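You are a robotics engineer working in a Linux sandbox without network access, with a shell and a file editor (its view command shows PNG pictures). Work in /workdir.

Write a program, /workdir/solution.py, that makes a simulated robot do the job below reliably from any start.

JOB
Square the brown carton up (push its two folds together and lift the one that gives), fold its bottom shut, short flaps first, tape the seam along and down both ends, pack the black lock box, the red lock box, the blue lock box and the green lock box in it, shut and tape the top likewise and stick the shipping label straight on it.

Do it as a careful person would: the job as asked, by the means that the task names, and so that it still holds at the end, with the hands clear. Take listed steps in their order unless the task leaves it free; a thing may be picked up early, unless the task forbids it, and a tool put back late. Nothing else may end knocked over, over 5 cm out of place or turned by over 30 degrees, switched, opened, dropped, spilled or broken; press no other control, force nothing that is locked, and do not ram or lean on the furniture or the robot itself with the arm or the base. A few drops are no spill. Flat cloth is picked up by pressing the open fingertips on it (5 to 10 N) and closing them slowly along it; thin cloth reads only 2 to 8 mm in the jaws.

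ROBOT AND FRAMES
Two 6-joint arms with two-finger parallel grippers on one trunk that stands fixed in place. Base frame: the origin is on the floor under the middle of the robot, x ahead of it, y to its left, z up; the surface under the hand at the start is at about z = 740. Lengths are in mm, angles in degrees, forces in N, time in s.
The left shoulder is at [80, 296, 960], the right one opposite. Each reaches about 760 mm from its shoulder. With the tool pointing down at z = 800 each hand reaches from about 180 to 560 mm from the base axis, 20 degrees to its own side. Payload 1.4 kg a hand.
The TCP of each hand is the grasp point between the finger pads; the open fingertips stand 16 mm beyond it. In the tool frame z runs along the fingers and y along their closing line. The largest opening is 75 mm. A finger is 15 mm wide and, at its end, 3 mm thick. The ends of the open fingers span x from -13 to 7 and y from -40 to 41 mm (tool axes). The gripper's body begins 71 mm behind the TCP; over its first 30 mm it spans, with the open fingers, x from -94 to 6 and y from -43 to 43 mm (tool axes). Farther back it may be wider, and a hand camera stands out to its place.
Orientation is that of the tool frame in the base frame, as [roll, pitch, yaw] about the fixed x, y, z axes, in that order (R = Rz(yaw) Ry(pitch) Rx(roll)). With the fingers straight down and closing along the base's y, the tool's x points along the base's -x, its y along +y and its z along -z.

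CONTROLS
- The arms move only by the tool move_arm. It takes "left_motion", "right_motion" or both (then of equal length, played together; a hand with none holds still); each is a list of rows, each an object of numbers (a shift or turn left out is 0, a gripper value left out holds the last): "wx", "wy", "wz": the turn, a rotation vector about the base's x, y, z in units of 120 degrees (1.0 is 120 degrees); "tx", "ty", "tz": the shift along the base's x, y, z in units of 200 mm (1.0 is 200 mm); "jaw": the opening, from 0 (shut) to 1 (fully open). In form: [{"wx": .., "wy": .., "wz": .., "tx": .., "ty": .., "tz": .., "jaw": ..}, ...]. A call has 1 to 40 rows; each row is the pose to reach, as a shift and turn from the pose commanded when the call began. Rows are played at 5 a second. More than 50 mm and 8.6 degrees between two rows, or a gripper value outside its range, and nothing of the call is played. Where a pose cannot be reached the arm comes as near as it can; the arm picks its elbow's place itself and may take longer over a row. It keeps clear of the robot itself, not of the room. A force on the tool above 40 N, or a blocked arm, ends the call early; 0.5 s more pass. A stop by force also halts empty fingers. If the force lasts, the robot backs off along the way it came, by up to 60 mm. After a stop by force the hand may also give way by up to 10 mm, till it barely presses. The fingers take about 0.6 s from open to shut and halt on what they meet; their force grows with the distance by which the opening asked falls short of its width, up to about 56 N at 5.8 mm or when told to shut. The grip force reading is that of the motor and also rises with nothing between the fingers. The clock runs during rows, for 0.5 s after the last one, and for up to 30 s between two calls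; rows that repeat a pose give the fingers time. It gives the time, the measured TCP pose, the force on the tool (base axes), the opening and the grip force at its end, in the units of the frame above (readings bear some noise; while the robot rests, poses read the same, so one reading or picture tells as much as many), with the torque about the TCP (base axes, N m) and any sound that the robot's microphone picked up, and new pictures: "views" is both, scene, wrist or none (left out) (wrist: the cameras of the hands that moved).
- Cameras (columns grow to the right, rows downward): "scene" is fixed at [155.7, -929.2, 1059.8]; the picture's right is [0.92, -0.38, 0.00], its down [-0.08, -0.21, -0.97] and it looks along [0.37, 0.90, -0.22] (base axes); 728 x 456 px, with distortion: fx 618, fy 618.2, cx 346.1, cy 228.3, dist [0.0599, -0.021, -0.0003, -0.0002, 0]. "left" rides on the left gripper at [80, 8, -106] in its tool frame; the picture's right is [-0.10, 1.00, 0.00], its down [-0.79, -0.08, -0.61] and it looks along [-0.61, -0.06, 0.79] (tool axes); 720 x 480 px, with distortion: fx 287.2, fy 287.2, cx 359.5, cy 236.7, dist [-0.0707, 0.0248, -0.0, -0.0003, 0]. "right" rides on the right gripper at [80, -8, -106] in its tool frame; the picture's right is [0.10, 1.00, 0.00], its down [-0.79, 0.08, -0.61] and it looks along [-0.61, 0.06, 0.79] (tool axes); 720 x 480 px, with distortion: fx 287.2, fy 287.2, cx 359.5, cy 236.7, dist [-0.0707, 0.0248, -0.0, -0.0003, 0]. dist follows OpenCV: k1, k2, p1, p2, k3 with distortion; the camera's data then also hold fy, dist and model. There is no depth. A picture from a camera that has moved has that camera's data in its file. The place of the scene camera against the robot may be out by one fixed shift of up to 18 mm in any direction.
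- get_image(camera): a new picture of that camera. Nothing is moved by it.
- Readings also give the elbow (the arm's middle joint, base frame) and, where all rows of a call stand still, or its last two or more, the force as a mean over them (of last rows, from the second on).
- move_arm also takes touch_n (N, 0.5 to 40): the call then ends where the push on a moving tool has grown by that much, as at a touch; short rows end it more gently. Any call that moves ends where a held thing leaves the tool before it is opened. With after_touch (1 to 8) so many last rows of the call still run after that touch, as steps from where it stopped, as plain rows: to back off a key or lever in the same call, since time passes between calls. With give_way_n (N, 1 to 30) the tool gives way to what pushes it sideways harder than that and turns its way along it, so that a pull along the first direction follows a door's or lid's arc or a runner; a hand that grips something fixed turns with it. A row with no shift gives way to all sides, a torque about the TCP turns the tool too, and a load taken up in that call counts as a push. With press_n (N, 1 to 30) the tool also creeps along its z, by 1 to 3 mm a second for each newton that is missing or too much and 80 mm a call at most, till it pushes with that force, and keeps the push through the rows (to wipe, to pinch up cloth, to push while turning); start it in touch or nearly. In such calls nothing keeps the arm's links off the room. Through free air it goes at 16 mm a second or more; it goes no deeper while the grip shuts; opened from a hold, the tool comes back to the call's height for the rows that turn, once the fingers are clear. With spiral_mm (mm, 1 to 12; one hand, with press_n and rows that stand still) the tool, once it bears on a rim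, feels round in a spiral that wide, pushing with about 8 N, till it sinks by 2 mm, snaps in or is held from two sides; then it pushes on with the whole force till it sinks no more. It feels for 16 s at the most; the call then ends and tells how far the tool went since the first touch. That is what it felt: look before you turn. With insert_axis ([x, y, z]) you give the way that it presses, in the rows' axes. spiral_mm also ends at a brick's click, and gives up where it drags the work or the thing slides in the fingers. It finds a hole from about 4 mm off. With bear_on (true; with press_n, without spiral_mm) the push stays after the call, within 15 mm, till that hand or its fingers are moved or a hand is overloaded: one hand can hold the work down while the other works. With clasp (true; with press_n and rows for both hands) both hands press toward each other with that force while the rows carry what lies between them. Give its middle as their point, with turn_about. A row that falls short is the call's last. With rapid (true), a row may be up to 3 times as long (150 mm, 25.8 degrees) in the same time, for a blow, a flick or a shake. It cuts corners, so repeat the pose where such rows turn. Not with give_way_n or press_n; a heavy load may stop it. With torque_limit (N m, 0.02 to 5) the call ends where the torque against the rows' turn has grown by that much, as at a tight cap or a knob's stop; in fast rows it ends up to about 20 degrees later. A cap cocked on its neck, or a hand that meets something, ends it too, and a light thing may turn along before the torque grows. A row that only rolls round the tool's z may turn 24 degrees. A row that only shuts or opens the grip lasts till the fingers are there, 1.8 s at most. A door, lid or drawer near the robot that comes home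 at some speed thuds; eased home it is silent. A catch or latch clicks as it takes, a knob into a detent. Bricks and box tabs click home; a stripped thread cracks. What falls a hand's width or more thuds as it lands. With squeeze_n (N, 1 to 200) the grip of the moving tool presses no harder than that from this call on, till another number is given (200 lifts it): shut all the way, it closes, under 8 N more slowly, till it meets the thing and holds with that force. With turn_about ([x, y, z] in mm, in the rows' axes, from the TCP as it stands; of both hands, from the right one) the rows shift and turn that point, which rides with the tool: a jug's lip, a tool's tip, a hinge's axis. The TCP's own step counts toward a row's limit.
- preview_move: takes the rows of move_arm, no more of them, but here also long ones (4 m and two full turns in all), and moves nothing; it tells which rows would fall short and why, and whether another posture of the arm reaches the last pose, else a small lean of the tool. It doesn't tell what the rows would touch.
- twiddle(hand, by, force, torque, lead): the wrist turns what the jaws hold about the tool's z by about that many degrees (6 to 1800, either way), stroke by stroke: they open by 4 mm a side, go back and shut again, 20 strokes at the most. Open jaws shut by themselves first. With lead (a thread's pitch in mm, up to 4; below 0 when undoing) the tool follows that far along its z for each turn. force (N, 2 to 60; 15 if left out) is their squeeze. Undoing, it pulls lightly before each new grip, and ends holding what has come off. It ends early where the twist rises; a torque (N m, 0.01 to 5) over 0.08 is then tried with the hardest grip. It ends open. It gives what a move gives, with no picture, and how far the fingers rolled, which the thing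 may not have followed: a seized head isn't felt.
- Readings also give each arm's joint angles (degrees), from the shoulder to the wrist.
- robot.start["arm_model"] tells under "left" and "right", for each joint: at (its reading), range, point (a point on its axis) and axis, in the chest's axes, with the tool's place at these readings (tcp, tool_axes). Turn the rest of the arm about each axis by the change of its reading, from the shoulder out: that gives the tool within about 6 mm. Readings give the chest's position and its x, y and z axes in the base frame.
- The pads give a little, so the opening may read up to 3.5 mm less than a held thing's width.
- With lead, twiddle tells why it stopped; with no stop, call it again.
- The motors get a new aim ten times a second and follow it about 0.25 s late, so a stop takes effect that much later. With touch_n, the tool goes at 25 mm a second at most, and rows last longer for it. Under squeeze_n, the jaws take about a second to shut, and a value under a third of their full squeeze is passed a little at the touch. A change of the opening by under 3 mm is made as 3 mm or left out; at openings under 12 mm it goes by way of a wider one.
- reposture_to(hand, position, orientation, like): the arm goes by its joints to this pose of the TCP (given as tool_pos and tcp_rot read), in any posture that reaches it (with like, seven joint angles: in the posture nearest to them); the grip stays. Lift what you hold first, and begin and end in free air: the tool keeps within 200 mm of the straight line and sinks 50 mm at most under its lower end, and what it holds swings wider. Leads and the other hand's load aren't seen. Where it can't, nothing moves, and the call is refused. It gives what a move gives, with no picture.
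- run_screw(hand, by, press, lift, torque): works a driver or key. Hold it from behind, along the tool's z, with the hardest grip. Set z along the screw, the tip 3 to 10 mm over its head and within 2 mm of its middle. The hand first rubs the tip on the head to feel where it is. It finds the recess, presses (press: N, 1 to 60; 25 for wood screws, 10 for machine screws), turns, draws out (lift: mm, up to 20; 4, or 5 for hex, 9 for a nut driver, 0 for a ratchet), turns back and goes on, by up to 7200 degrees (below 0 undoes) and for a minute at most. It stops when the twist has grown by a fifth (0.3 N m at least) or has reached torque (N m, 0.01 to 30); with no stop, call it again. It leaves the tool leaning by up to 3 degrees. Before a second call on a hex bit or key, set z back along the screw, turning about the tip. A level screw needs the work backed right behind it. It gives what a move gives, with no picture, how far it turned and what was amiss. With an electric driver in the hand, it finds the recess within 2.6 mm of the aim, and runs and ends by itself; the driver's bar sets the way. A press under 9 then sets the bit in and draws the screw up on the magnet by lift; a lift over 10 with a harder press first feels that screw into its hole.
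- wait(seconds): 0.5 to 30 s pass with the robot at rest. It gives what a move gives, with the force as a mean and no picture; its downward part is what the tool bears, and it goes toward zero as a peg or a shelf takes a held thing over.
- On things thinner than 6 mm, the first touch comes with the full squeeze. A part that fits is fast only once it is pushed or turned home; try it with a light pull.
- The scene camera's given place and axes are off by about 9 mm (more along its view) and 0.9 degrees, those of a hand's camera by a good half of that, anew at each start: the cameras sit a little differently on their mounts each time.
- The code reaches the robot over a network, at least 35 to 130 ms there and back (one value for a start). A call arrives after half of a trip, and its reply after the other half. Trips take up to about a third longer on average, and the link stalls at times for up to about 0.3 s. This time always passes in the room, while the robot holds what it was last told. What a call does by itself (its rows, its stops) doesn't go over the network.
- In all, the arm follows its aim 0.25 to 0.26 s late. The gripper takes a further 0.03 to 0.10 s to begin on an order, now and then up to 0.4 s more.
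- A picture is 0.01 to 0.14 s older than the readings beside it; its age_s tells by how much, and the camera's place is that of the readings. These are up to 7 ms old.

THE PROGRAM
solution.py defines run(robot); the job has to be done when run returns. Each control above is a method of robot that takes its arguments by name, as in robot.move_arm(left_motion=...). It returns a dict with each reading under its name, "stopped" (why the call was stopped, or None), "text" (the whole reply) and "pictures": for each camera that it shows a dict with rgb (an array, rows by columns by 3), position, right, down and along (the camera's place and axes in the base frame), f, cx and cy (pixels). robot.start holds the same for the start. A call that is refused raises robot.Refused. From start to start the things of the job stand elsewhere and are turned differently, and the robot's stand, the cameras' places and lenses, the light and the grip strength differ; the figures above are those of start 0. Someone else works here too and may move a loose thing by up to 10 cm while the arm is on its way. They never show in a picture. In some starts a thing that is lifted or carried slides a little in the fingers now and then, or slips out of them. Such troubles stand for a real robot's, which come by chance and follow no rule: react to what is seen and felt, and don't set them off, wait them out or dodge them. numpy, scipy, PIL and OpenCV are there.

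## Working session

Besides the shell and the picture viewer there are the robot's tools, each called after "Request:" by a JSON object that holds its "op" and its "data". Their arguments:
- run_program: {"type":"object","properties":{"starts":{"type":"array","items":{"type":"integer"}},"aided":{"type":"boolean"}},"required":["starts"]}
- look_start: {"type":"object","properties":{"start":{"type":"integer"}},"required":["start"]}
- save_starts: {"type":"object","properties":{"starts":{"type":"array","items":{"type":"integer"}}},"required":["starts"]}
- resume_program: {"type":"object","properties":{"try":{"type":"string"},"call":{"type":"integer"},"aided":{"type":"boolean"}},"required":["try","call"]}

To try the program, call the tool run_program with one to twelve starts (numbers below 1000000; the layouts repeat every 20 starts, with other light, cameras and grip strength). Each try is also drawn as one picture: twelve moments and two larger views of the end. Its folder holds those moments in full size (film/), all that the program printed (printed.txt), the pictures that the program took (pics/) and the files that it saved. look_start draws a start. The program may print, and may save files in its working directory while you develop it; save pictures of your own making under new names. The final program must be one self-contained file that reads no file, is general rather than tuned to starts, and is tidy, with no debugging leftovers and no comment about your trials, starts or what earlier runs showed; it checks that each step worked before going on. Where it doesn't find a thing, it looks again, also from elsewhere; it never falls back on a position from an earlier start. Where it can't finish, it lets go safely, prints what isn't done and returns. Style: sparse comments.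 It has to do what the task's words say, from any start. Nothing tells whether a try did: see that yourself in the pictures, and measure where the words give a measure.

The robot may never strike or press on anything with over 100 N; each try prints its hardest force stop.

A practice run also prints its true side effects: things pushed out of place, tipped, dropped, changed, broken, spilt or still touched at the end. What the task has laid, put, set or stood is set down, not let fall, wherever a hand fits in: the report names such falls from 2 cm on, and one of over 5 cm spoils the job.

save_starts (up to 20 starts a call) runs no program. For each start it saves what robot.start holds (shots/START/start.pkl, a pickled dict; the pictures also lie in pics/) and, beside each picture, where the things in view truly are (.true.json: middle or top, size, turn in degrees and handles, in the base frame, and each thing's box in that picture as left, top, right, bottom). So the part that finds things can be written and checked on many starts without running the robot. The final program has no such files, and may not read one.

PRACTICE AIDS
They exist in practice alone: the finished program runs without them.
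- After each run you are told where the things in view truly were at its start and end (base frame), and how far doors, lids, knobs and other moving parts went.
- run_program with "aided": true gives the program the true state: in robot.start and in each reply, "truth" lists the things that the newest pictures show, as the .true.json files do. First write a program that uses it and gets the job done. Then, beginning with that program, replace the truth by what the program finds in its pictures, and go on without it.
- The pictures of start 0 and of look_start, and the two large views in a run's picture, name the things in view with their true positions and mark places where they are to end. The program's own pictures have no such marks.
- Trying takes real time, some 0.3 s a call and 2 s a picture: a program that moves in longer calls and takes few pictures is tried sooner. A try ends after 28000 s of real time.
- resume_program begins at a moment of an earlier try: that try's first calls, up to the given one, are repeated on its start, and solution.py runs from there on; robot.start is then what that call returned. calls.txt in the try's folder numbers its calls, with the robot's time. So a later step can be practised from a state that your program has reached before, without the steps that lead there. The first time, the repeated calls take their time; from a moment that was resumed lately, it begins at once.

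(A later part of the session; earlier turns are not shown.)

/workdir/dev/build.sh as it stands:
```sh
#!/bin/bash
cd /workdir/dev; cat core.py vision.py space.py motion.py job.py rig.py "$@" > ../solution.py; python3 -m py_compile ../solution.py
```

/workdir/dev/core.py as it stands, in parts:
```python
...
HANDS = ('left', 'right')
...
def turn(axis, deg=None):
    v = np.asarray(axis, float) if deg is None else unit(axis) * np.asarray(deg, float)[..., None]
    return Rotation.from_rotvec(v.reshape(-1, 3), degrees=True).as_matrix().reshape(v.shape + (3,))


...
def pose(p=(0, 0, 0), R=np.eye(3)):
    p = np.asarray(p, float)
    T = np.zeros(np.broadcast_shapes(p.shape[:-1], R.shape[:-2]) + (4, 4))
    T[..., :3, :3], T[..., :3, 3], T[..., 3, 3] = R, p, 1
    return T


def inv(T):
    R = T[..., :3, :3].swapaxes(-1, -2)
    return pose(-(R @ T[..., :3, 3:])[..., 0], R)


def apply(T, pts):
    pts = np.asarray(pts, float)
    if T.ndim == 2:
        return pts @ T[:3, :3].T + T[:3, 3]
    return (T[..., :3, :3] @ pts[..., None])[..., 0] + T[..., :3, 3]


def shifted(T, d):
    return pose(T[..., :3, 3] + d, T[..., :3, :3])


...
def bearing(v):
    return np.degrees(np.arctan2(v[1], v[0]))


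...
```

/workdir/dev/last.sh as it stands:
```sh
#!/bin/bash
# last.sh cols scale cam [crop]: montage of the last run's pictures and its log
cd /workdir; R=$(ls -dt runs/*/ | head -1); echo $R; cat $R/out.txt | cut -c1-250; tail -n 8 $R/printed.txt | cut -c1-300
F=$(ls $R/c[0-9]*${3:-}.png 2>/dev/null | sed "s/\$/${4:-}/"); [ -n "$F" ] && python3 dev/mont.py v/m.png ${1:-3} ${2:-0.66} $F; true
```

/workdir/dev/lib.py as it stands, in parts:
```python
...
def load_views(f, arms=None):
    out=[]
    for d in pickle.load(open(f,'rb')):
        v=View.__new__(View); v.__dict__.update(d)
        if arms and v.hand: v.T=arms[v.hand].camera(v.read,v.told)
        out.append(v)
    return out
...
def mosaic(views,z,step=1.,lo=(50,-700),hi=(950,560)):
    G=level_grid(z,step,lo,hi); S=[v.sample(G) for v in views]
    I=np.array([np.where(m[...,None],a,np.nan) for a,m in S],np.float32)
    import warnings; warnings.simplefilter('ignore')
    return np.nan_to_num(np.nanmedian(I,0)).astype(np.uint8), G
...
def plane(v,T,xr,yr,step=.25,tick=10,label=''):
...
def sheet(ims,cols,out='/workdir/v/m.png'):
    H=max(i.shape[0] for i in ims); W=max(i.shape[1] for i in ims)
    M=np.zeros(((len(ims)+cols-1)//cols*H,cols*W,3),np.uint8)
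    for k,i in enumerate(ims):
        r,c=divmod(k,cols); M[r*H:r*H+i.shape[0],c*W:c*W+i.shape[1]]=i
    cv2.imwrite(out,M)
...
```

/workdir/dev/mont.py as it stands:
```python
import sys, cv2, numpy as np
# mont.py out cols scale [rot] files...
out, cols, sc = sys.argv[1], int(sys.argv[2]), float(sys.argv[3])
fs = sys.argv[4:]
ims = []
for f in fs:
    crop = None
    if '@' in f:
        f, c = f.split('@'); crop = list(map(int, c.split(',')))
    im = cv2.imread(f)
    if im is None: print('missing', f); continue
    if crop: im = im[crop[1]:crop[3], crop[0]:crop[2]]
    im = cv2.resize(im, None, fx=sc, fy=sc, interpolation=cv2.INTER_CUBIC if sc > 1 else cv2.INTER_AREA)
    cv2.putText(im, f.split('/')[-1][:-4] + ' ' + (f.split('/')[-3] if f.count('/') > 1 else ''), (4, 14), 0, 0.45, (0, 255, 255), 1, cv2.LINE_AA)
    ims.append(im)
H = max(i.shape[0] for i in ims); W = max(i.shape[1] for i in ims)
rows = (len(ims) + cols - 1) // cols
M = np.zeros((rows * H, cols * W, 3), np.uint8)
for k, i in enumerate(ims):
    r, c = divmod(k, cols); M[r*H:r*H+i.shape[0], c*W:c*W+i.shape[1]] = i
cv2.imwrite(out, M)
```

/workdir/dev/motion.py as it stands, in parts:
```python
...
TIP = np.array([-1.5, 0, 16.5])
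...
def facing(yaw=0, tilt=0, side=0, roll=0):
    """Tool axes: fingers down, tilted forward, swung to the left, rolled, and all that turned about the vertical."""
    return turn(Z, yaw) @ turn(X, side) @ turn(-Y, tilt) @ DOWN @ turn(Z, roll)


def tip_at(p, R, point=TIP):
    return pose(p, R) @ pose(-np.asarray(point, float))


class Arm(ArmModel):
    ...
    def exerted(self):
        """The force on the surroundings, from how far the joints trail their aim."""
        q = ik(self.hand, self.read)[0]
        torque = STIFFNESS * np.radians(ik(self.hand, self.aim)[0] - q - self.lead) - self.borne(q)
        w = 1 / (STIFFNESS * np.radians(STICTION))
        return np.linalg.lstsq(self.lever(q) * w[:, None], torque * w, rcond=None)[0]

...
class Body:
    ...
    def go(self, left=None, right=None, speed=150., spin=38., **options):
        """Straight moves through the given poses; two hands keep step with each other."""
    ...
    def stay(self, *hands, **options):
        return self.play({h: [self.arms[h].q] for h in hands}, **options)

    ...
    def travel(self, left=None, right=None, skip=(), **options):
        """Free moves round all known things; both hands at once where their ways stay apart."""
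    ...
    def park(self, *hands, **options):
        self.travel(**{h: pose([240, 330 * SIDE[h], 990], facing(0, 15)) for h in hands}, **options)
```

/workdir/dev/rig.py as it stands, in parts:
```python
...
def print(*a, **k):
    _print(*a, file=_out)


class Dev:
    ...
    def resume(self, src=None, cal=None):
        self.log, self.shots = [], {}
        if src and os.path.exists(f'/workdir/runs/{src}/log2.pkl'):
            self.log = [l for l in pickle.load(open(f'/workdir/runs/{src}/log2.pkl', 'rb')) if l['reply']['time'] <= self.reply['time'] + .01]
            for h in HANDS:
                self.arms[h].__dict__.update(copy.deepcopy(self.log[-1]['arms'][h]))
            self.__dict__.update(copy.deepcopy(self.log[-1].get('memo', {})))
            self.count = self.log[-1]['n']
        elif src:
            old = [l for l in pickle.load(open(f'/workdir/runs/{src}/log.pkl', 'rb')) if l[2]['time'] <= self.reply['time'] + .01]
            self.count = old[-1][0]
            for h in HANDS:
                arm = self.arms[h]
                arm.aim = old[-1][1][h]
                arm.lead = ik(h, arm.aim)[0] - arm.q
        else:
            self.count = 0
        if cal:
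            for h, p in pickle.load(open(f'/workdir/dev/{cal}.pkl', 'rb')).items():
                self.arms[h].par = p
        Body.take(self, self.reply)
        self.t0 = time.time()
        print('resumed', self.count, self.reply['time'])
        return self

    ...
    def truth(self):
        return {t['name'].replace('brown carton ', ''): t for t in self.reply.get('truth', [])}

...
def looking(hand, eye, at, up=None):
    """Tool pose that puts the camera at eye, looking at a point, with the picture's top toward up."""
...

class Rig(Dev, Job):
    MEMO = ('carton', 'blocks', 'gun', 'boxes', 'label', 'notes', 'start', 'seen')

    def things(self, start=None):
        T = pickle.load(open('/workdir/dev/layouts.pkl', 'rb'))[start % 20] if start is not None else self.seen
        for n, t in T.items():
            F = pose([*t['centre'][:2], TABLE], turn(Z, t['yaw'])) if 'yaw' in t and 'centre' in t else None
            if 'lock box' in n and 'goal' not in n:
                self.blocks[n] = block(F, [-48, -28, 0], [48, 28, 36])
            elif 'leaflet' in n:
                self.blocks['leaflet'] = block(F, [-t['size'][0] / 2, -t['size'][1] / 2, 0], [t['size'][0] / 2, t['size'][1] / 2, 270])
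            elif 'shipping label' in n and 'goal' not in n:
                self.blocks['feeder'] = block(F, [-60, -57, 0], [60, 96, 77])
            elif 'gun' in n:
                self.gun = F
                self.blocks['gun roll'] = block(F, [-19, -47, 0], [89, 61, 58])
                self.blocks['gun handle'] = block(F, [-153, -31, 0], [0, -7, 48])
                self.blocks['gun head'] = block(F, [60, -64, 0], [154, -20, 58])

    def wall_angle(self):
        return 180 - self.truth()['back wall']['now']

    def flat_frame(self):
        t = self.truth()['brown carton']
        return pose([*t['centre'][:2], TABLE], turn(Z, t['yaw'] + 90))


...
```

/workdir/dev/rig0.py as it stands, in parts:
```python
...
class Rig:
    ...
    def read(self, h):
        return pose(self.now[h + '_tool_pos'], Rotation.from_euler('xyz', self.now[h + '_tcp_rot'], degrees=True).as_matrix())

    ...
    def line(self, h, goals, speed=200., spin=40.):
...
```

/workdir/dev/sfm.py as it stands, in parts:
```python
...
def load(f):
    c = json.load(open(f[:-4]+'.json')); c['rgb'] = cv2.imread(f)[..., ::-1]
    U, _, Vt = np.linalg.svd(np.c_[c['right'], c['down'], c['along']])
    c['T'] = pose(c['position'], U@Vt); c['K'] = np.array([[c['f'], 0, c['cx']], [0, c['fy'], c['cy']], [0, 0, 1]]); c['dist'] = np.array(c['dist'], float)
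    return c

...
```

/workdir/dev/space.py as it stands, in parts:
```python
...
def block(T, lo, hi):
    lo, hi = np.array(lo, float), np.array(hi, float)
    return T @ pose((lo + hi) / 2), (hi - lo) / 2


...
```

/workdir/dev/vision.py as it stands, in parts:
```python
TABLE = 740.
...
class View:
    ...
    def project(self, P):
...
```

```bash
cd /workdir; python3 - <<'E'
exec(open('dev/lib.py').read())
seen=pickle.load(open('runs/027_start0/seen.pkl','rb'))
for n,t in seen.items():
    if 'carton' not in n or 'goal' in n: print(json.dumps(t)[:400])
V=load_views('runs/027_start0/views.pkl')
g=[t for n,t in seen.items() if 'gun' in n][0]
F=pose([*g['centre'][:2],740],turn(Z,g['yaw']))
ims=[]
for i,v in enumerate(V):
    u=v.project(apply(F,[[-153,-19,30],[154,-51,30],[35,7,58]]))
    if (u>0).all() and (u[:,0]<720).all() and (u[:,1]<400).all():
        print(i,v.hand,v.T[:3,3])
        ims.append(plane(v,F@pose([0,0,55]),(-170,180),(-90,80),step=.4,label=str(i)))
sheet(ims[:4],1)
E
```

```text
{"name": "black lock box", "centre": [336.0, 121.0, 758.0], "size": [95.0, 56.0, 36.0], "yaw": -149.0, "tilt": 0, "foot_top_z": [740.0, 776.0]}
{"name": "red lock box", "centre": [314.0, 288.0, 758.0], "size": [95.0, 56.0, 36.0], "yaw": 158.0, "tilt": 0, "foot_top_z": [740.0, 776.0]}
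{"name": "blue lock box", "centre": [522.0, 112.0, 758.0], "size": [95.0, 56.0, 36.0], "yaw": 165.0, "tilt": 0, "foot_top_z": [740.0, 776.0]}
{"name": "green lock box", "centre": [478.0, 234.0, 758.0], "size": [95.0, 56.0, 36.0], "yaw": -9.0, "tilt": 0, "foot_top_z": [740.0, 776.0]}
{"name": "shipping label", "centre": [679.0, 115.0, 815.0], "size": [76.0, 114.0, 0.0], "yaw": -83.0, "tilt": 0, "foot_top_z": [814.0, 816.0]}
{"name": "blue tape gun", "centre": [460.0, -417.0, 769.0], "size": [307.0, 125.0, 58.0], "yaw": 14.0, "tilt": 0, "foot_top_z": [740.0, 798.0], "handles": [[374.0, -457.0, 769.0]]}
5 right [ 211.9 -347.9 1072.9]
14 left [ 267.9  383.3 1050.6]
16 left [377.1 442.  969.6]
18 left [ 334.7  260.  1017.9]
```

View /workdir/v/m.png

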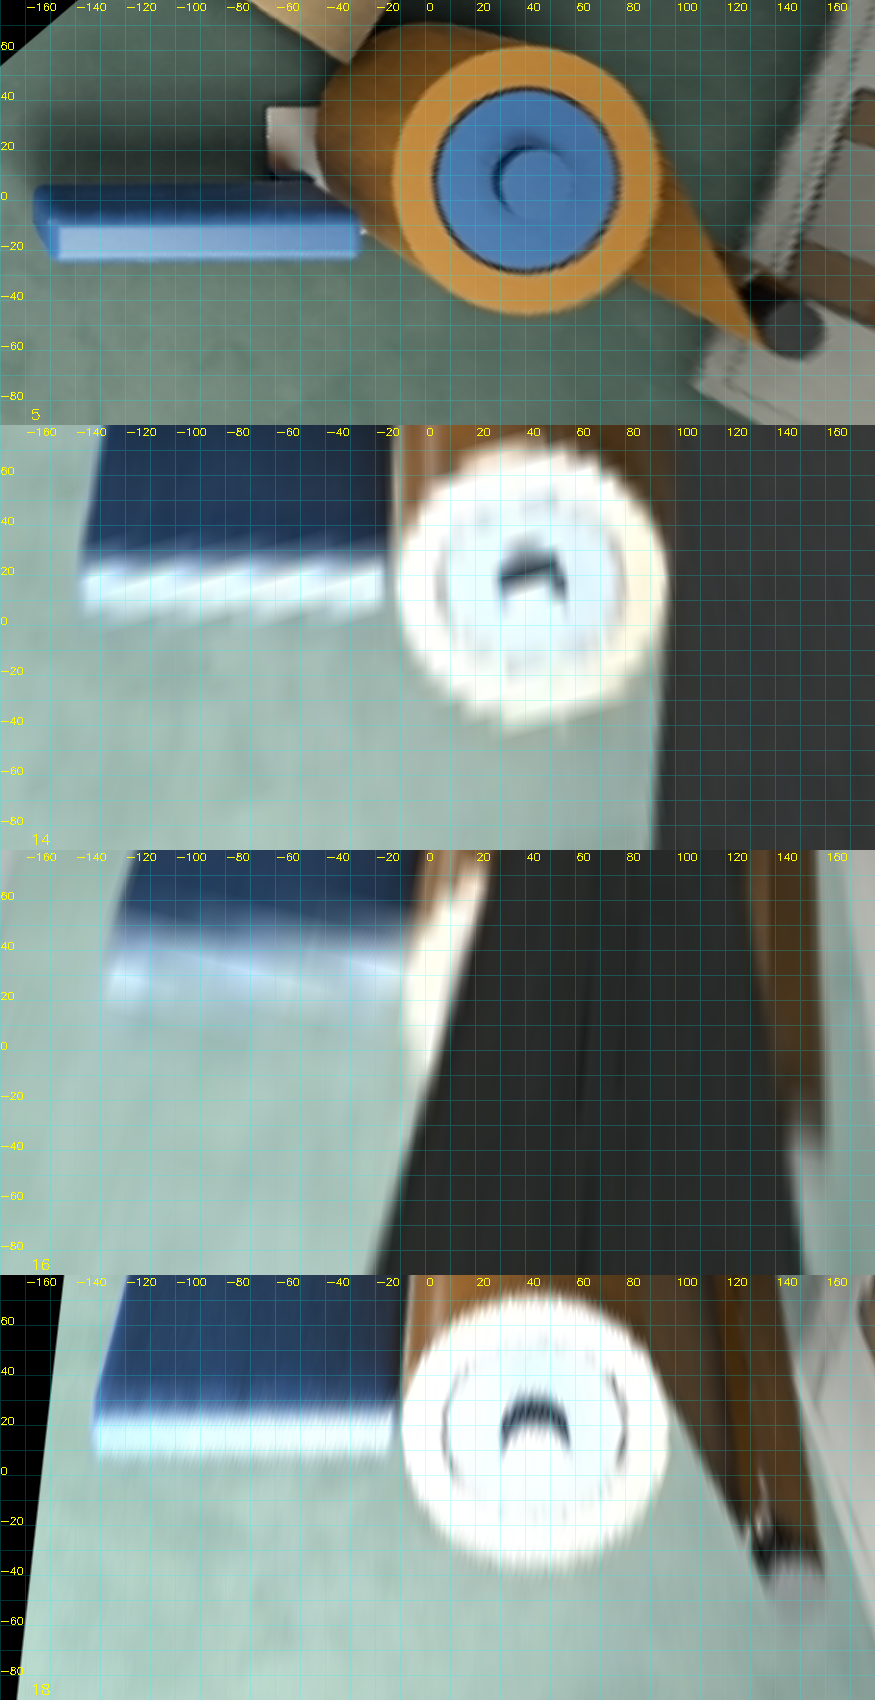

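```bash
cd /workdir; python3 - <<'E'
exec(open('dev/lib.py').read())
V=load_views('runs/027_start0/views.pkl')
im,G=mosaic(V,740,2.,(0,-1000),(1100,800))
im=im[...,::-1].copy()
for x in range(0,1100,100): cv2.line(im,(x//2,0),(x//2,900),(255,255,0),1); cv2.putText(im,str(x),(x//2,10),0,.35,(0,255,255),1)
for y in range(-1000,800,100): cv2.line(im,(0,(800-y)//2),(550,(800-y)//2),(255,255,0),1); cv2.putText(im,str(y),(0,(800-y)//2),0,.35,(0,255,255),1)
cv2.imwrite('v/m.png',im)
E
cat dev/lay.py
```

```text
exec(open('/workdir/dev/lib.py').read())
ims=[]
for s in range(20):
    T=truth0(s); k=.3
    im=np.full((int(900*k),int(1300*k),3),255,np.uint8)
    px=lambda P: np.c_[(600-P[:,1])*k,(900-P[:,0])*k].astype(np.int32)
    for x in range(0,900,100): cv2.polylines(im,[px(np.array([[x,600],[x,-700]]))],0,(225,)*3)
    for y in range(-700,600,100): cv2.polylines(im,[px(np.array([[0,y],[900,y]]))],0,(225,)*3 if y else (150,)*3)
    def rect(c,yaw,x0,x1,y0,y1,col):
        F=pose(c,turn(Z,yaw)); cv2.fillPoly(im,[px(apply(F,[[x0,y0,0],[x1,y0,0],[x1,y1,0],[x0,y1,0]]))],col)
    for h in (300,-300): cv2.circle(im,tuple(px(np.array([[60,h]]))[0].tolist()),int(485*k),(200,200,255))
    rect([0,0,0],0,0,130,-400,400,(120,)*3)
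    for n,t in T.items():
        if n=='brown carton': rect(t['centre'],t['yaw'],-110,260,-121,121,(120,170,210))
        elif 'lock box' in n and 'centre' in t and 'goal' not in n: rect(t['centre'],t['yaw'],-47,47,-28,28,{'bla':(0,0,0),'red':(0,0,220),'blu':(220,60,0),'gre':(0,150,0)}[n[:3]])
        elif 'label' in n: rect(t['centre'],t['yaw'],-60,60,-22,96,(90,)*3); rect(t['centre'],t['yaw'],-38,38,-57,57,(220,220,220))
        elif 'gun' in n:
            F=pose(t['centre'],turn(Z,t['yaw'])); rect(t['centre'],t['yaw'],-153,0,-31,-8,(255,100,0)); rect(t['centre'],t['yaw'],60,153,-63,-30,(0,120,255))
            cv2.circle(im,tuple(px(apply(F,[[35,7,0]]))[0].tolist()),int(54*k),(0,120,255),-1)
        elif 'carton' not in n and 'size' in t: rect(t['centre'],t['yaw'],-t['size'][0]/2,t['size'][0]/2,-t['size'][1]/2,t['size'][1]/2,(200,100,200)); 
    cv2.putText(im,str(s),(4,16),0,.6,(0,0,0),2); cv2.rectangle(im,(0,0),im.shape[1::-1],(0,0,0))
    ims.append(im)
sheet(ims,4)
```

View /workdir/v/m.png

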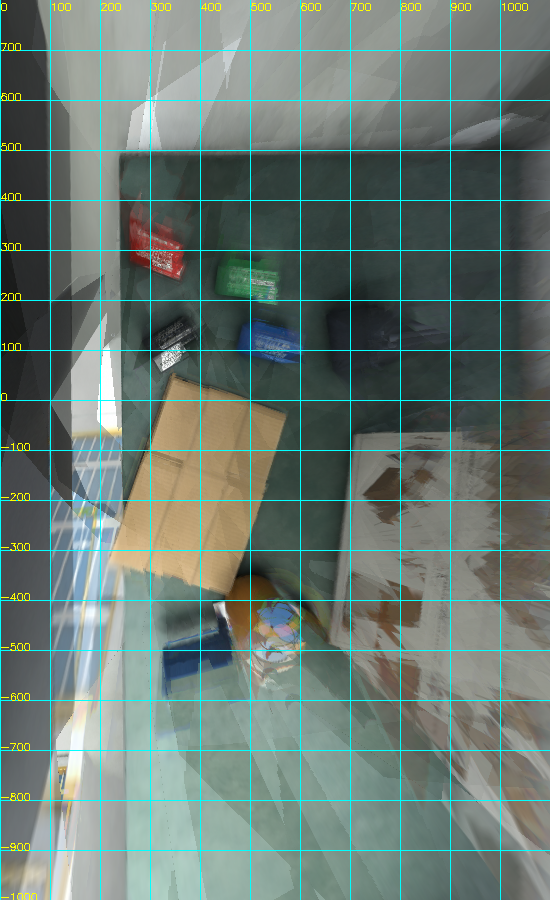

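```bash
cd /workdir; cat > dev/gun.py <<'E'


ROLLER, GUN_MASS = np.array([141.5, -51.5, 30.]), .4
GUN_BALLS = np.array([[35 + 38 * np.cos(a), 7 + 38 * np.sin(a), z, 18] for a in np.arange(0, 6.2, .63) for z in (17, 43)] +
                     [[x, -19, 29, 20] for x in (-135, -105, -75, -45)] +
                     [[x, y, z, 13] for x, y in ((141.5, -51.5), (120, -35), (100, -25)) for z in (13, 30, 47)])


def gun_on(S, along, up, lean):
    """The gun with its roller's axle at a place over the seam S, leaning forward from the upright."""
    along, up, lean = np.broadcast_arrays(along, up, np.asarray(lean, float))
    return S @ pose(np.stack([along, 0 * along, up], -1), turn(Y, lean) @ np.array([[0, -1, 0], [0, 0, 1], [-1, 0, 0.]])) @ pose(-ROLLER)


class GunJob(Job):
    def put_gun(self, F):
        self.gun = F
        self.blocks['gun roll'] = block(F, [-19, -47, 0], [89, 61, 58])
        self.blocks['gun handle'] = block(F, [-153, -31, 0], [0, -7, 48])
        self.blocks['gun head'] = block(F, [60, -64, 0], [154, -20, 58])

    def take_gun(self, grip):
        arm, T = self.right, self.gun @ grip
        self.travel(right=T @ pose(-65 * Z), jaw={'right': 50})
        self.go(right=T, speed=70, hold=1)
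        self.stay('right', jaw={'right': 0}, hold=4, squeeze_n=200)
        self.grip = grip
        arm.held = np.c_[apply(inv(grip), GUN_BALLS[:, :3]), GUN_BALLS[:, 3]]
        arm.load = (6, apply(inv(grip), [20, -8, 28]), GUN_MASS)
        arm.point = apply(inv(grip), ROLLER)
        for name in [n for n in self.blocks if n.startswith('gun')]:
            del self.blocks[name]
        self.go(right=shifted(T, 35 * Z), speed=60, hold=1)

    def lay_gun(self, F):
        arm, T = self.right, F @ self.grip
        self.travel(right=shifted(T, 35 * Z))
        self.go(right=T, speed=40)
        arm.held, arm.load, arm.point = np.zeros((0, 4)), None, TIP
        self.stay('right', hold=1)
        self.stay('right', jaw={'right': 50}, hold=2)
        self.go(right=T @ pose(-65 * Z), speed=100)
        self.put_gun(F)
E
sed -i 's/class Rig(Dev, Job)/class Rig(Dev, GunJob)/; s/MEMO = (/MEMO = ("grip", "flaps", "below", /' dev/rig.py
sed -i 's/job.py rig.py/job.py gun.py rig.py/' dev/build.sh
cat > dev/e18.py <<'E'


SRC = ('027_start0', None)


def main(g):
    g.things()
    C = g.flat_frame()
    g.blocks['carton'] = block(C, [-122, -262, 0], [122, 112, 13])
    def st(*a):
        t = g.truth().get('blue tape gun'); G = g.right.now @ inv(g.grip)
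        print('   ', *a, t and (t['centre'], t['yaw'], t['tilt'], t['foot_top_z']), 'model', apply(G, [0, 0, 29]), round(bearing(G[:3, 0])), G[2, :3].round(2).tolist())
    g.park(*HANDS, views='scene')
    g.take_gun(pose([-50, -19, 24], facing(0, 0))); st('up')
    g.stay('right', hold=2, views='both'); st()
    g.lay_gun(pose([400, -490, TABLE], turn(Z, 60))); st('laid')
    g.take_gun(pose([-47, -19, 24], facing(0, 25, 0, 180))); st('up')
    g.stay('right', hold=2, views='both'); st()
    S = pose([430, -140, 751], turn(Z, 110))
    g.travel(right=gun_on(S, -100, 70, 20) @ g.grip); st('vertical')
    g.travel(left=looking('left', [420, 60, 880], [460, -230, 800]), jaw={'left': 0})
    g.stay(*HANDS, hold=2, views='both'); st()
E
dev/build.sh e18.py; python3 dev/dry.py 10 v
```

```text
resumed 10 43.3
Traceback (most recent call last):
  File "/workdir/dev/dry.py", line 29, in <module>
    try: main(g)
         ~~~~^^^
  File "<string>", line 1094, in main
  File "<string>", line 1057, in things
AttributeError: 'Rig' object has no attribute 'seen'
```

```bash
cd /workdir; python3 - <<'E'
s=open('dev/rig.py').read()
s=s.replace("""            self.count = self.log[-1]['n']
""","""            self.count = self.log[-1]['n']
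            if 'seen' not in self.__dict__:
                self.seen = pickle.load(open(f'/workdir/runs/{src}/seen.pkl', 'rb'))
""")
open('dev/rig.py','w').write(s)
E
dev/build.sh e18.py; python3 dev/dry.py 10 v
```

```text
resumed 10 43.3
#11 t=45.1 (0) | l [245.7 330.  974.4] err [ 0.  0. -0.] F [-0.  0.  0.] w 0.0 | r [ 245.7 -330.   974.5] err [-0.  0.  0.] F [ 0. -0. -0.] w 0.0
#12 t=47.1 (0) | r [ 417.5 -447.2  812.5] err [0. 0. 0.] F [ 0. -0. -0.] w 0.0
#13 t=48.9 (0) | r [ 417.5 -447.2  747.5] err [ 0. -0. -0.] F [ 0.  0. -0.] w 0.0
#14 t=50.5 (0)
#15 t=51.9 (0) | r [ 609.7 -432.7  805. ] err [0. 0. 0.] F [ 0. -0. -0.] w 0.0
    up ([460.0, -417.0, 769.0], 14.0, 0, [740.0, 798.0]) model [ 460. -417.  804.] 14 [-0.0, 0.0, 1.0]
#16 t=53.1 (0)
    ([460.0, -417.0, 769.0], 14.0, 0, [740.0, 798.0]) model [ 460. -417.  804.] 14 [-0.0, 0.0, 1.0]
#17 t=54.9 (0) | r [ 515.3 -393.2  805. ] err [-0.  0. -0.] F [ 0.  0. -0.] w 0.0
#18 t=56.5 (0) | r [ 515.3 -393.2  770. ] err [-0.  0.  0.] F [ 0. -0. -0.] w 0.0
#19 t=57.5 (0)
#20 t=58.7 (0)
#21 t=60.1 (0) | r [ 392.2 -541.5  812.5] err [ 0. -0.  0.] F [ 0. -0. -0.] w 0.0
    laid ([460.0, -417.0, 769.0], 14.0, 0, [740.0, 798.0]) model [ 400. -490.  834.] 60 [0.0, 0.0, 1.0]
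#22 t=65.5 (1) | r [ 382.  -559.1  807.3] err [-0.  0. -0.] F [ 0.  0. -0.] w 0.0
#23 t=67.3 (1) | r [ 395.7 -535.3  748.4] err [-0.  0. -0.] F [-0.  0. -0.] w 0.0
#24 t=68.9 (1)
#25 t=70.5 (1) | r [ 515.3 -393.2  804.9] err [ 0. -0. -0.] F [ 0.  0. -0.] w 0.0
    up ([460.0, -417.0, 769.0], 14.0, 0, [740.0, 798.0]) model [ 399.9 -490.   804. ] 60 [-0.0, 0.0, 1.0]
#26 t=71.7 (1)
    ([460.0, -417.0, 769.0], 14.0, 0, [740.0, 798.0]) model [ 399.9 -490.   804. ] 60 [-0.0, 0.0, 1.0]
#27 t=77.1 (3) | r [ 464.2 -234.   821. ] err [0. 0. 0.] F [-0.  0.  0.] w 0.0
    vertical ([460.0, -417.0, 769.0], 14.0, 0, [740.0, 798.0]) model [ 465.1 -233.6  971.5] -70 [-0.94, 0.34, 0.0]
#28 t=80.3 (3) | l [432.2 -79.3 833.7] err [ 0. -0. -0.] F [-0.  0. -0.] w 0.0
#29 t=81.5 (3)
    ([460.0, -417.0, 769.0], 14.0, 0, [740.0, 798.0]) model [ 465.1 -233.6  971.5] -70 [-0.94, 0.34, 0.0]
```

Request:
{"op": "resume_program", "data": {"try": "027_start0", "call": 10, "aided": true}}

```text
start 0: the program ran to its end; ended at 84 s after 19 calls; force stops 0; side effects: ct gun is still touched; picture: runs/038_start0/film.png
truly, at the start (base frame, mm): brown carton middle [415.0, -91.0, 742.0], turned -110.0 degrees; black lock box middle [336.0, 121.0, 758.0], turned -149.0 degrees; brown carton inside top [378.0, -78.0, 818.0], turned -110.0 degrees; red lock box middle [314.0, 288.0, 758.0], turned 158.0 degrees; blue lock box middle [522.0, 112.0, 758.0], turned 165.0 degrees; green lock box middle [478.0, 234.0, 758.0], turned -9.0 degrees; shipping label middle [679.0, 115.0, 815.0], turned -83.0 degrees; brown carton front bottom flap middle [336.0, -63.0, 742.0], turned to 0.0 degrees (shut 90.0, open 0.0); brown carton left bottom flap middle [352.0, -31.0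, 748.0], turned to 0.0 degrees (shut 90.0, open 0.0); brown carton back bottom flap middle [286.0, -204.0, 751.0], turned to 0.0 degrees (shut 90.0, open 0.0); brown carton left wall middle [427.0, -58.0, 748.0], turned to 2.0 degrees (shut 90.0, open 0.0); brown carton back wall middle [365.0, -232.0, 751.0], turned to 178.0 degrees (shut 90.0, open 0.0); brown carton right bottom flap middle [278.0, -239.0, 744.0], turned to -0.0 degrees (shut 90.0, open 0.0); brown carton right wall middle [353.0, -266.0, 744.0], turned to 2.0 degrees (shut 90.0, open 0.0); brown carton left top flap middle [502.0, -85.0, 748.0], turned to 0.0 degrees (shut 90.0, open 0.0); brown carton front top flap middle [494.0, -120.0, 742.0], turned to 0.0 degrees (shut 90.0, open 0.0)
truly, at the end (base frame, mm): brown carton middle [415.0, -91.0, 742.0], turned -110.0 degrees; black lock box middle [336.0, 121.0, 758.0], turned -149.0 degrees; brown carton inside top [378.0, -78.0, 818.0], turned -110.0 degrees; red lock box middle [314.0, 288.0, 758.0], turned 158.0 degrees; blue lock box middle [522.0, 112.0, 758.0], turned 165.0 degrees; green lock box middle [478.0, 234.0, 758.0], turned -9.0 degrees; shipping label middle [679.0, 115.0, 815.0], turned -83.0 degrees; blue tape gun middle [460.0, -234.0, 962.0], turned -72.0 degrees; brown carton left wall middle [427.0, -58.0, 748.0], turned to 2.0 degrees (shut 90.0, open 0.0); brown carton left top flap middle [502.0, -86.0, 748.0], turned to 0.0 degrees (shut 90.0, open 0.0); brown carton left bottom flap middle [352.0, -31.0, 748.0], turned to 0.0 degrees (shut 90.0, open 0.0); brown carton front top flap middle [494.0, -120.0, 742.0], turned to 0.0 degrees (shut 90.0, open 0.0); brown carton front bottom flap middle [337.0, -62.0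, 742.0], turned to 0.0 degrees (shut 90.0, open 0.0); brown carton back wall middle [364.0, -232.0, 751.0], turned to 178.0 degrees (shut 90.0, open 0.0); brown carton back top flap middle [442.0, -261.0, 751.0], turned to 0.0 degrees (shut 90.0, open 0.0); brown carton back bottom flap middle [285.0, -203.0, 751.0], turned to 0.0 degrees (shut 90.0, open 0.0)
truly, parts that move: brown carton front bottom flap turns from 90 (shut) to 0 (open) degrees: 0 at the start, 0 to 0 on the way, 0 at the end; brown carton left bottom flap turns from 90 (shut) to 0 (open) degrees: 0 at the start, 0 to 0 on the way, 0 at the end; brown carton back bottom flap turns from 90 (shut) to 0 (open) degrees: 0 at the start, 0 to 0 on the way, 0 at the end; brown carton left wall turns from 90 (shut) to 0 (open) degrees: 2 at the start, 2 to 2 on the way, 2 at the end; brown carton back wall turns from 90 (shut) to 0 (open) degrees: 178 at the start, 178 to 178 on the way, 178 at the end; brown carton right bottom flap turns from 90 (shut) to 0 (open) degrees: -0 at the start, -0 to -0 on the way, -0 at the end; brown carton right wall turns from 90 (shut) to 0 (open) degrees: 2 at the start, 2 to 2 on the way, 2 at the end; brown carton left top flap turns from 90 (shut) to 0 (open) degrees: 0 at the start, 0 to 0 on the way, 0 at the end
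```

```bash
cd /workdir; dev/last.sh 3 0.66
```

```text
runs/038_start0/
resumed 10 43.3
#11 t=45.1 (2) | l [246.8 329.8 975.8] err [ 1.1 -0.1  1.3] F [ 0.2  0.  -1.1] w 0.0 | r [ 244.8 -328.2  975.9] err [-0.9  1.8  1.5] F [ 0.1 -0.4 -1.2] w 0.0
#12 t=47.1 (4) | l [246.4 329.8 975.7] err [ 0.7 -0.1  1.2] F [ 0.2  0.  -1. ] w 0.0 | r [ 415.4 -445.1  815.8] err [-2.2  2.1  3.2] F [ 0.1 -0.4 -1. ] w 50.2
#13 t=48.9 (6) | r [ 416.5 -446.1  757.2] err [-1.1  1.1  9.7] F [ 0.  -0.5 -3.9] w 50.2
#14 t=50.8 (10) | l [246.3 329.9 975.3] err [ 0.6 -0.1  0.8] F [ 0.1  0.  -0.6] w 0.0 | r [ 415.8 -446.9  755.5] err [-1.7  0.3  8. ] F [ 0.  -0.2 -2.8] w 21.8
#15 t=52.2 (12) | r [ 605.2 -432.2  798. ] err [-4.6  0.5 -7. ] F [-0.3  0.   1.1] w 21.8
    up ([458.0, -414.0, 792.0], 13.0, 1, [760.0, 824.0]) model [ 455.4 -416.2  799.6] 14 [-0.02, 0.01, 1.0]
#16 t=53.4 (16)
    ([458.0, -414.0, 792.0], 13.0, 1, [761.0, 824.0]) model [ 455.5 -416.2  799.7] 14 [-0.02, 0.01, 1.0]
#17 t=55.2 (20) | r [ 511.4 -393.1  797.7] err [-4.   0.1 -7.3] F [-0.  -0.1  0.8] w 21.8
#18 t=56.8 (23) | r [ 514.2 -393.6  775.4] err [-1.1 -0.4  5.4] F [ 0.8  0.3 -0.6] w 21.8
#19 t=57.8 (25) | r [ 390.9 -541.8  754.3] err [-1.6 -0.4  6.3] F [ 0.3 -0.4 -2.5] w 21.8
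#20 t=59.1 (26) | r [ 392.  -543.4  754.5] err [-0.5 -2.   6.5] F [ 0.2 -0.1 -2.2] w 49.8
#21 t=60.5 (28) | r [ 390.6 -541.8  810.2] err [-1.5 -0.3 -2.3] F [0.1 0.3 0.6] w 49.8
    laid ([396.0, -482.0, 769.0], 59.0, 0, [740.0, 798.0]) model [ 398.6 -490.2  831.5] 60 [-0.01, 0.0, 1.0]
#22 t=66.7 (34) | l [245.4 329.9 974.7] err [-0.3 -0.   0.2] F [ 0.1 -0.  -0.1] w 0.0 | r [ 383.  -558.7  808.1] err [1.  0.4 0.7] F [-0.4 -0.4  0.8] w 49.8
#23 t=68.4 (35) | r [ 395.8 -534.8  749.7] err [0.  0.5 1.3] F [ 0.1 -0.2 -0.2] w 49.8
#24 t=70.2 (38) | r [ 395.2 -534.1  748.7] err [-0.6  1.3  0.3] F [-0.1 -0.1  0.1] w 21.8
#25 t=71.8 (41) | r [ 516.4 -393.6  800.4] err [ 1.1 -0.4 -4.5] F [-0.3 -0.3  0.3] w 21.8
    up ([398.0, -483.0, 801.0], 60.0, 1, [770.0, 831.0]) model [ 400.7 -490.1  800.1] 60 [-0.0, 0.01, 1.0]
#26 t=72.9 (44)
    ([398.0, -483.0, 801.0], 60.0, 1, [770.0, 831.0]) model [ 400.7 -490.2  800.1] 60 [-0.0, 0.01, 1.0]
#27 t=80.0 (60) | l [244.8 329.9 974.4] err [-0.8 -0.1 -0.1] F [ 0.1 -0.   0.1] w 0.0 | r [ 458.5 -233.6  816.2] err [-5.7  0.4 -4.8] F [ 0.6 -0.2 -0.4] w 21.8
    vertical ([460.0, -234.0, 962.0], -72.0, 90, [796.0, 1128.0]) model [ 461.6 -233.3  966.8] -72 [-0.94, 0.34, 0.01]
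#28 t=83.2 (66) | l [433.4 -81.3 836.6] err [ 1.2 -1.9  2.9] F [-0.6  1.3  0.6] w 0.0 | r [ 458.2 -233.5  816. ] err [-6.   0.5 -5. ] F [ 0.5 -0.2 -0.2] w 21.8
#29 t=84.4 (70) | l [432.6 -81.9 836.3] err [ 0.4 -2.5  2.6] F [-0.6  1.6  0.8] w 0.0
    ([460.0, -234.0, 962.0], -72.0, 90, [796.0, 1128.0]) model [ 461.4 -233.2  966.5] -72 [-0.94, 0.34, 0.01]
```

View /workdir/v/m.png

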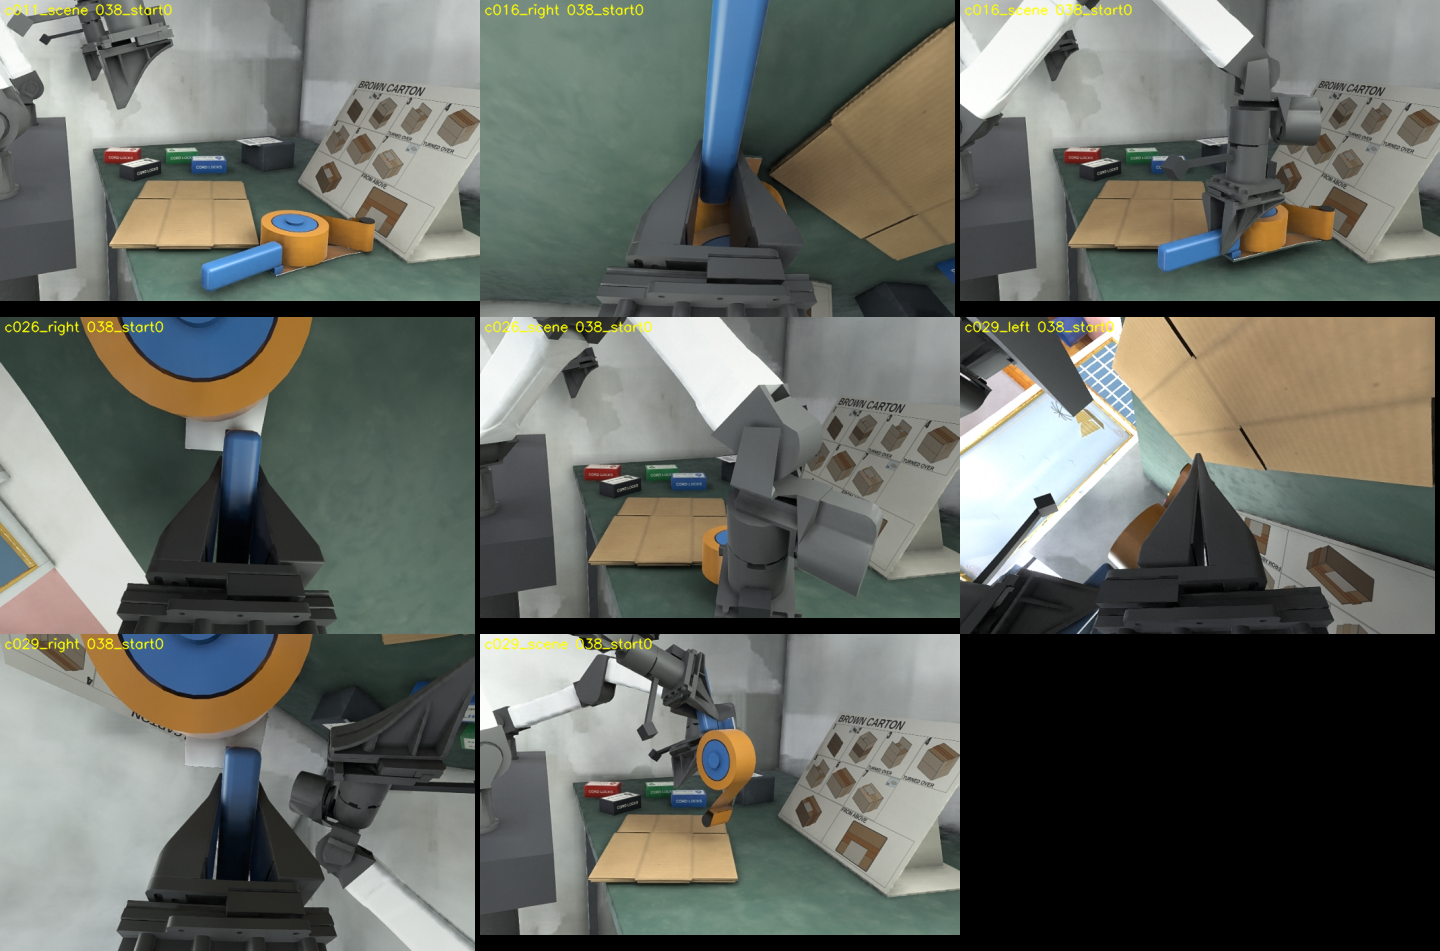

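```bash
cd /workdir; cat > dev/e19.py <<'E'


SRC = ('038_start0', None)


def main(g):
    S = pose([430, -160, 751], turn(Z, 110))
    def st(*a):
        t = g.truth().get('blue tape gun'); c = g.truth().get('brown carton')
        print('   ', *a, g.right.exerted() @ S[:3, :3], apply(inv(S), g.right.tip), t and (t['centre'], t['foot_top_z']), c and c['centre'], sorted(k for k in g.truth() if 'tape' in k))
    g.quiet = True
    pin = tip_at([440, 0, 748], facing(-30, 40, 0, 0))
    g.travel(left=shifted(pin, 40 * Z), skip='carton')
    g.go(left=pin, speed=30)
    g.go(left=shifted(pin, -Z), push={'left': -10 * Z}, speed=2)
    at = lambda s, z, lean: gun_on(S, s, z, lean) @ g.grip
    def mv(s, z, lean, push, pic=False, speed=30):
        g.go(right=at(s, z, lean), speed=speed, spin=15, hold=1, push={'right': S[:3, :3] @ push}, views='scene' if pic else None); st(g.count, s, z, lean)
    mv(-100, 25, 20, [0, 0, 0], True)
    mv(-100, 12, 20, [0, 0, 0])
    mv(-100, 12, 20, [0, 0, -6], True)
    for s in (-90, -80, -70, -55, -40):
        mv(s, 12, 20, [0, 0, -6], s == -40)
    mv(-20, 25, 20, [0, 0, 0])
    mv(0, 40, 20, [0, 0, 0], True)
    mv(20, 45, 20, [0, 0, 0], True)
    mv(10, 40, 20, [0, 0, 0], True)
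    mv(20, 40, 20, [0, 0, 0])
    for lean in (10, 0, -10, -20, -30):
        mv(20, 40, lean, [0, 0, 0], True)
    mv(40, 50, -30, [0, 0, 0], True)
    mv(50, 80, -20, [0, 0, 0], True)
E
dev/build.sh e19.py; python3 dev/dry.py 29
```

```text
resumed 29 84.4
    33 -100 25 20 [ 0. -0. -0.] [-100.     0.1   25. ] ([460.0, -234.0, 962.0], [796.0, 1128.0]) [415.0, -91.0, 742.0] ['blue tape gun']
    34 -100 12 20 [-0. -0. -0.] [-100.     0.1   12. ] ([460.0, -234.0, 962.0], [796.0, 1128.0]) [415.0, -91.0, 742.0] ['blue tape gun']
    35 -100 12 20 [ 0.1 -0.1 -6.4] [-102.    -1.9   14.4] ([460.0, -234.0, 962.0], [796.0, 1128.0]) [415.0, -91.0, 742.0] ['blue tape gun']
    36 -90 12 20 [ 0.1 -0.1 -6.5] [-92.   -1.9  14.3] ([460.0, -234.0, 962.0], [796.0, 1128.0]) [415.0, -91.0, 742.0] ['blue tape gun']
    37 -80 12 20 [ 0.1 -0.1 -6.5] [-82.   -1.8  14.3] ([460.0, -234.0, 962.0], [796.0, 1128.0]) [415.0, -91.0, 742.0] ['blue tape gun']
    38 -70 12 20 [ 0.1 -0.1 -6.5] [-72.   -1.8  14.3] ([460.0, -234.0, 962.0], [796.0, 1128.0]) [415.0, -91.0, 742.0] ['blue tape gun']
    39 -55 12 20 [ 0.1 -0.1 -6.5] [-57.   -1.8  14.3] ([460.0, -234.0, 962.0], [796.0, 1128.0]) [415.0, -91.0, 742.0] ['blue tape gun']
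    40 -40 12 20 [ 0.1 -0.1 -6.6] [-42.   -1.7  14.2] ([460.0, -234.0, 962.0], [796.0, 1128.0]) [415.0, -91.0, 742.0] ['blue tape gun']
    41 -20 25 20 [ 0.  0. -0.] [-20.   0.  25.] ([460.0, -234.0, 962.0], [796.0, 1128.0]) [415.0, -91.0, 742.0] ['blue tape gun']
    42 0 40 20 [-0. -0. -0.] [-0.  0. 40.] ([460.0, -234.0, 962.0], [796.0, 1128.0]) [415.0, -91.0, 742.0] ['blue tape gun']
    43 20 45 20 [0. 0. 0.] [20.  0. 45.] ([460.0, -234.0, 962.0], [796.0, 1128.0]) [415.0, -91.0, 742.0] ['blue tape gun']
    44 10 40 20 [-0. -0. -0.] [10.  0. 40.] ([460.0, -234.0, 962.0], [796.0, 1128.0]) [415.0, -91.0, 742.0] ['blue tape gun']
    45 20 40 20 [0. 0. 0.] [20.  0. 40.] ([460.0, -234.0, 962.0], [796.0, 1128.0]) [415.0, -91.0, 742.0] ['blue tape gun']
    46 20 40 10 [-0. -0. -0.] [20.   0.1 40. ] ([460.0, -234.0, 962.0], [796.0, 1128.0]) [415.0, -91.0, 742.0] ['blue tape gun']
    47 20 40 0 [ 0. -0. -0.] [20.   0.1 40. ] ([460.0, -234.0, 962.0], [796.0, 1128.0]) [415.0, -91.0, 742.0] ['blue tape gun']
    48 20 40 -10 [-0.  0. -0.] [20.   0.1 40. ] ([460.0, -234.0, 962.0], [796.0, 1128.0]) [415.0, -91.0, 742.0] ['blue tape gun']
    49 20 40 -20 [-0.  0.  0.] [20.  0. 40.] ([460.0, -234.0, 962.0], [796.0, 1128.0]) [415.0, -91.0, 742.0] ['blue tape gun']
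    50 20 40 -30 [ 0. -0. -0.] [20.  0. 40.] ([460.0, -234.0, 962.0], [796.0, 1128.0]) [415.0, -91.0, 742.0] ['blue tape gun']
    51 40 50 -30 [ 0. -0. -0.] [40.  0. 50.] ([460.0, -234.0, 962.0], [796.0, 1128.0]) [415.0, -91.0, 742.0] ['blue tape gun']
    52 50 80 -20 [ 0. -0. -0.] [50.  0. 80.] ([460.0, -234.0, 962.0], [796.0, 1128.0]) [415.0, -91.0, 742.0] ['blue tape gun']
    51 40 50 -30 [ 0. -0. -0.] [40.  0. 50.] ([460.0, -234.0, 962.0], [796.0, 1128.0]) [415.0, -91.0, 742.0] ['blue tape gun']
    52 50 80 -20 [ 0. -0. -0.] [50.  0. 80.] ([460.0, -234.0, 962.0], [796.0, 1128.0]) [415.0, -91.0, 742.0] ['blue tape gun']
```

Request:
{"op": "resume_program", "data": {"try": "038_start0", "call": 29, "aided": true}}

```text
start 0: the program ran to its end; ended at 123 s after 23 calls; force stops 0; side effects: ct carton left is still touched; ct gun is still touched; picture: runs/039_start0/film.png
truly, at the start (base frame, mm): brown carton middle [415.0, -91.0, 742.0], turned -110.0 degrees; black lock box middle [336.0, 121.0, 758.0], turned -149.0 degrees; brown carton inside top [378.0, -78.0, 818.0], turned -110.0 degrees; red lock box middle [314.0, 288.0, 758.0], turned 158.0 degrees; blue lock box middle [522.0, 112.0, 758.0], turned 165.0 degrees; green lock box middle [478.0, 234.0, 758.0], turned -9.0 degrees; shipping label middle [679.0, 115.0, 815.0], turned -83.0 degrees; brown carton front bottom flap middle [336.0, -63.0, 742.0], turned to 0.0 degrees (shut 90.0, open 0.0); brown carton left bottom flap middle [352.0, -31.0, 748.0], turned to 0.0 degrees (shut 90.0, open 0.0); brown carton back bottom flap middle [286.0, -204.0, 751.0], turned to 0.0 degrees (shut 90.0, open 0.0); brown carton left wall middle [427.0, -58.0, 748.0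], turned to 2.0 degrees (shut 90.0, open 0.0); brown carton back wall middle [365.0, -232.0, 751.0], turned to 178.0 degrees (shut 90.0, open 0.0); brown carton right bottom flap middle [278.0, -239.0, 744.0], turned to -0.0 degrees (shut 90.0, open 0.0); brown carton right wall middle [353.0, -266.0, 744.0], turned to 2.0 degrees (shut 90.0, open 0.0); brown carton left top flap middle [502.0, -85.0, 748.0], turned to 0.0 degrees (shut 90.0, open 0.0); brown carton front top flap middle [494.0, -120.0, 742.0], turned to 0.0 degrees (shut 90.0, open 0.0)
truly, at the end (base frame, mm): brown carton middle [415.0, -91.0, 742.0], turned -110.0 degrees; black lock box middle [336.0, 121.0, 758.0], turned -149.0 degrees; brown carton inside top [378.0, -78.0, 818.0], turned -110.0 degrees; red lock box middle [314.0, 288.0, 758.0], turned 158.0 degrees; blue lock box middle [522.0, 112.0, 758.0], turned 165.0 degrees; green lock box middle [478.0, 234.0, 758.0], turned -9.0 degrees; shipping label middle [679.0, 115.0, 815.0], turned -83.0 degrees; brown carton left wall middle [428.0, -58.0, 748.0], turned to 2.0 degrees (shut 90.0, open 0.0); blue tape gun middle [441.0, -198.0, 936.0], turned 110.0 degrees; brown carton left bottom flap middle [353.0, -31.0, 748.0], turned to 0.0 degrees (shut 90.0, open 0.0); brown carton front bottom flap middle [337.0, -62.0, 742.0], turned to 0.0 degrees (shut 90.0, open 0.0); brown carton left top flap middle [503.0, -86.0, 748.0], turned to 0.0 degrees (shut 90.0, open 0.0); brown carton front top flap middle [494.0, -120.0, 742.0], turned to 0.0 degrees (shut 90.0, open 0.0); brown carton back wall middle [364.0, -232.0, 751.0], turned to 178.0 degrees (shut 90.0, open 0.0); brown carton back top flap middle [442.0, -261.0, 751.0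], turned to 0.5 degrees (shut 90.0, open 0.0); brown carton back bottom flap middle [285.0, -203.0, 751.0], turned to 0.0 degrees (shut 90.0, open 0.0)
truly, parts that move: brown carton front bottom flap turns from 90 (shut) to 0 (open) degrees: 0 at the start, 0 to 0 on the way, 0 at the end; brown carton left bottom flap turns from 90 (shut) to 0 (open) degrees: 0 at the start, 0 to 0 on the way, 0 at the end; brown carton back bottom flap turns from 90 (shut) to 0 (open) degrees: 0 at the start, 0 to 0 on the way, 0 at the end; brown carton left wall turns from 90 (shut) to 0 (open) degrees: 2 at the start, 2 to 2 on the way, 2 at the end; brown carton back wall turns from 90 (shut) to 0 (open) degrees: 178 at the start, 178 to 178 on the way, 178 at the end; brown carton right bottom flap turns from 90 (shut) to 0 (open) degrees: -0 at the start, -0 to -0 on the way, -0 at the end; brown carton right wall turns from 90 (shut) to 0 (open) degrees: 2 at the start, 2 to 2 on the way, 2 at the end; brown carton left top flap turns from 90 (shut) to 0 (open) degrees: 0 at the start, 0 to 0 on the way, 0 at the end
```

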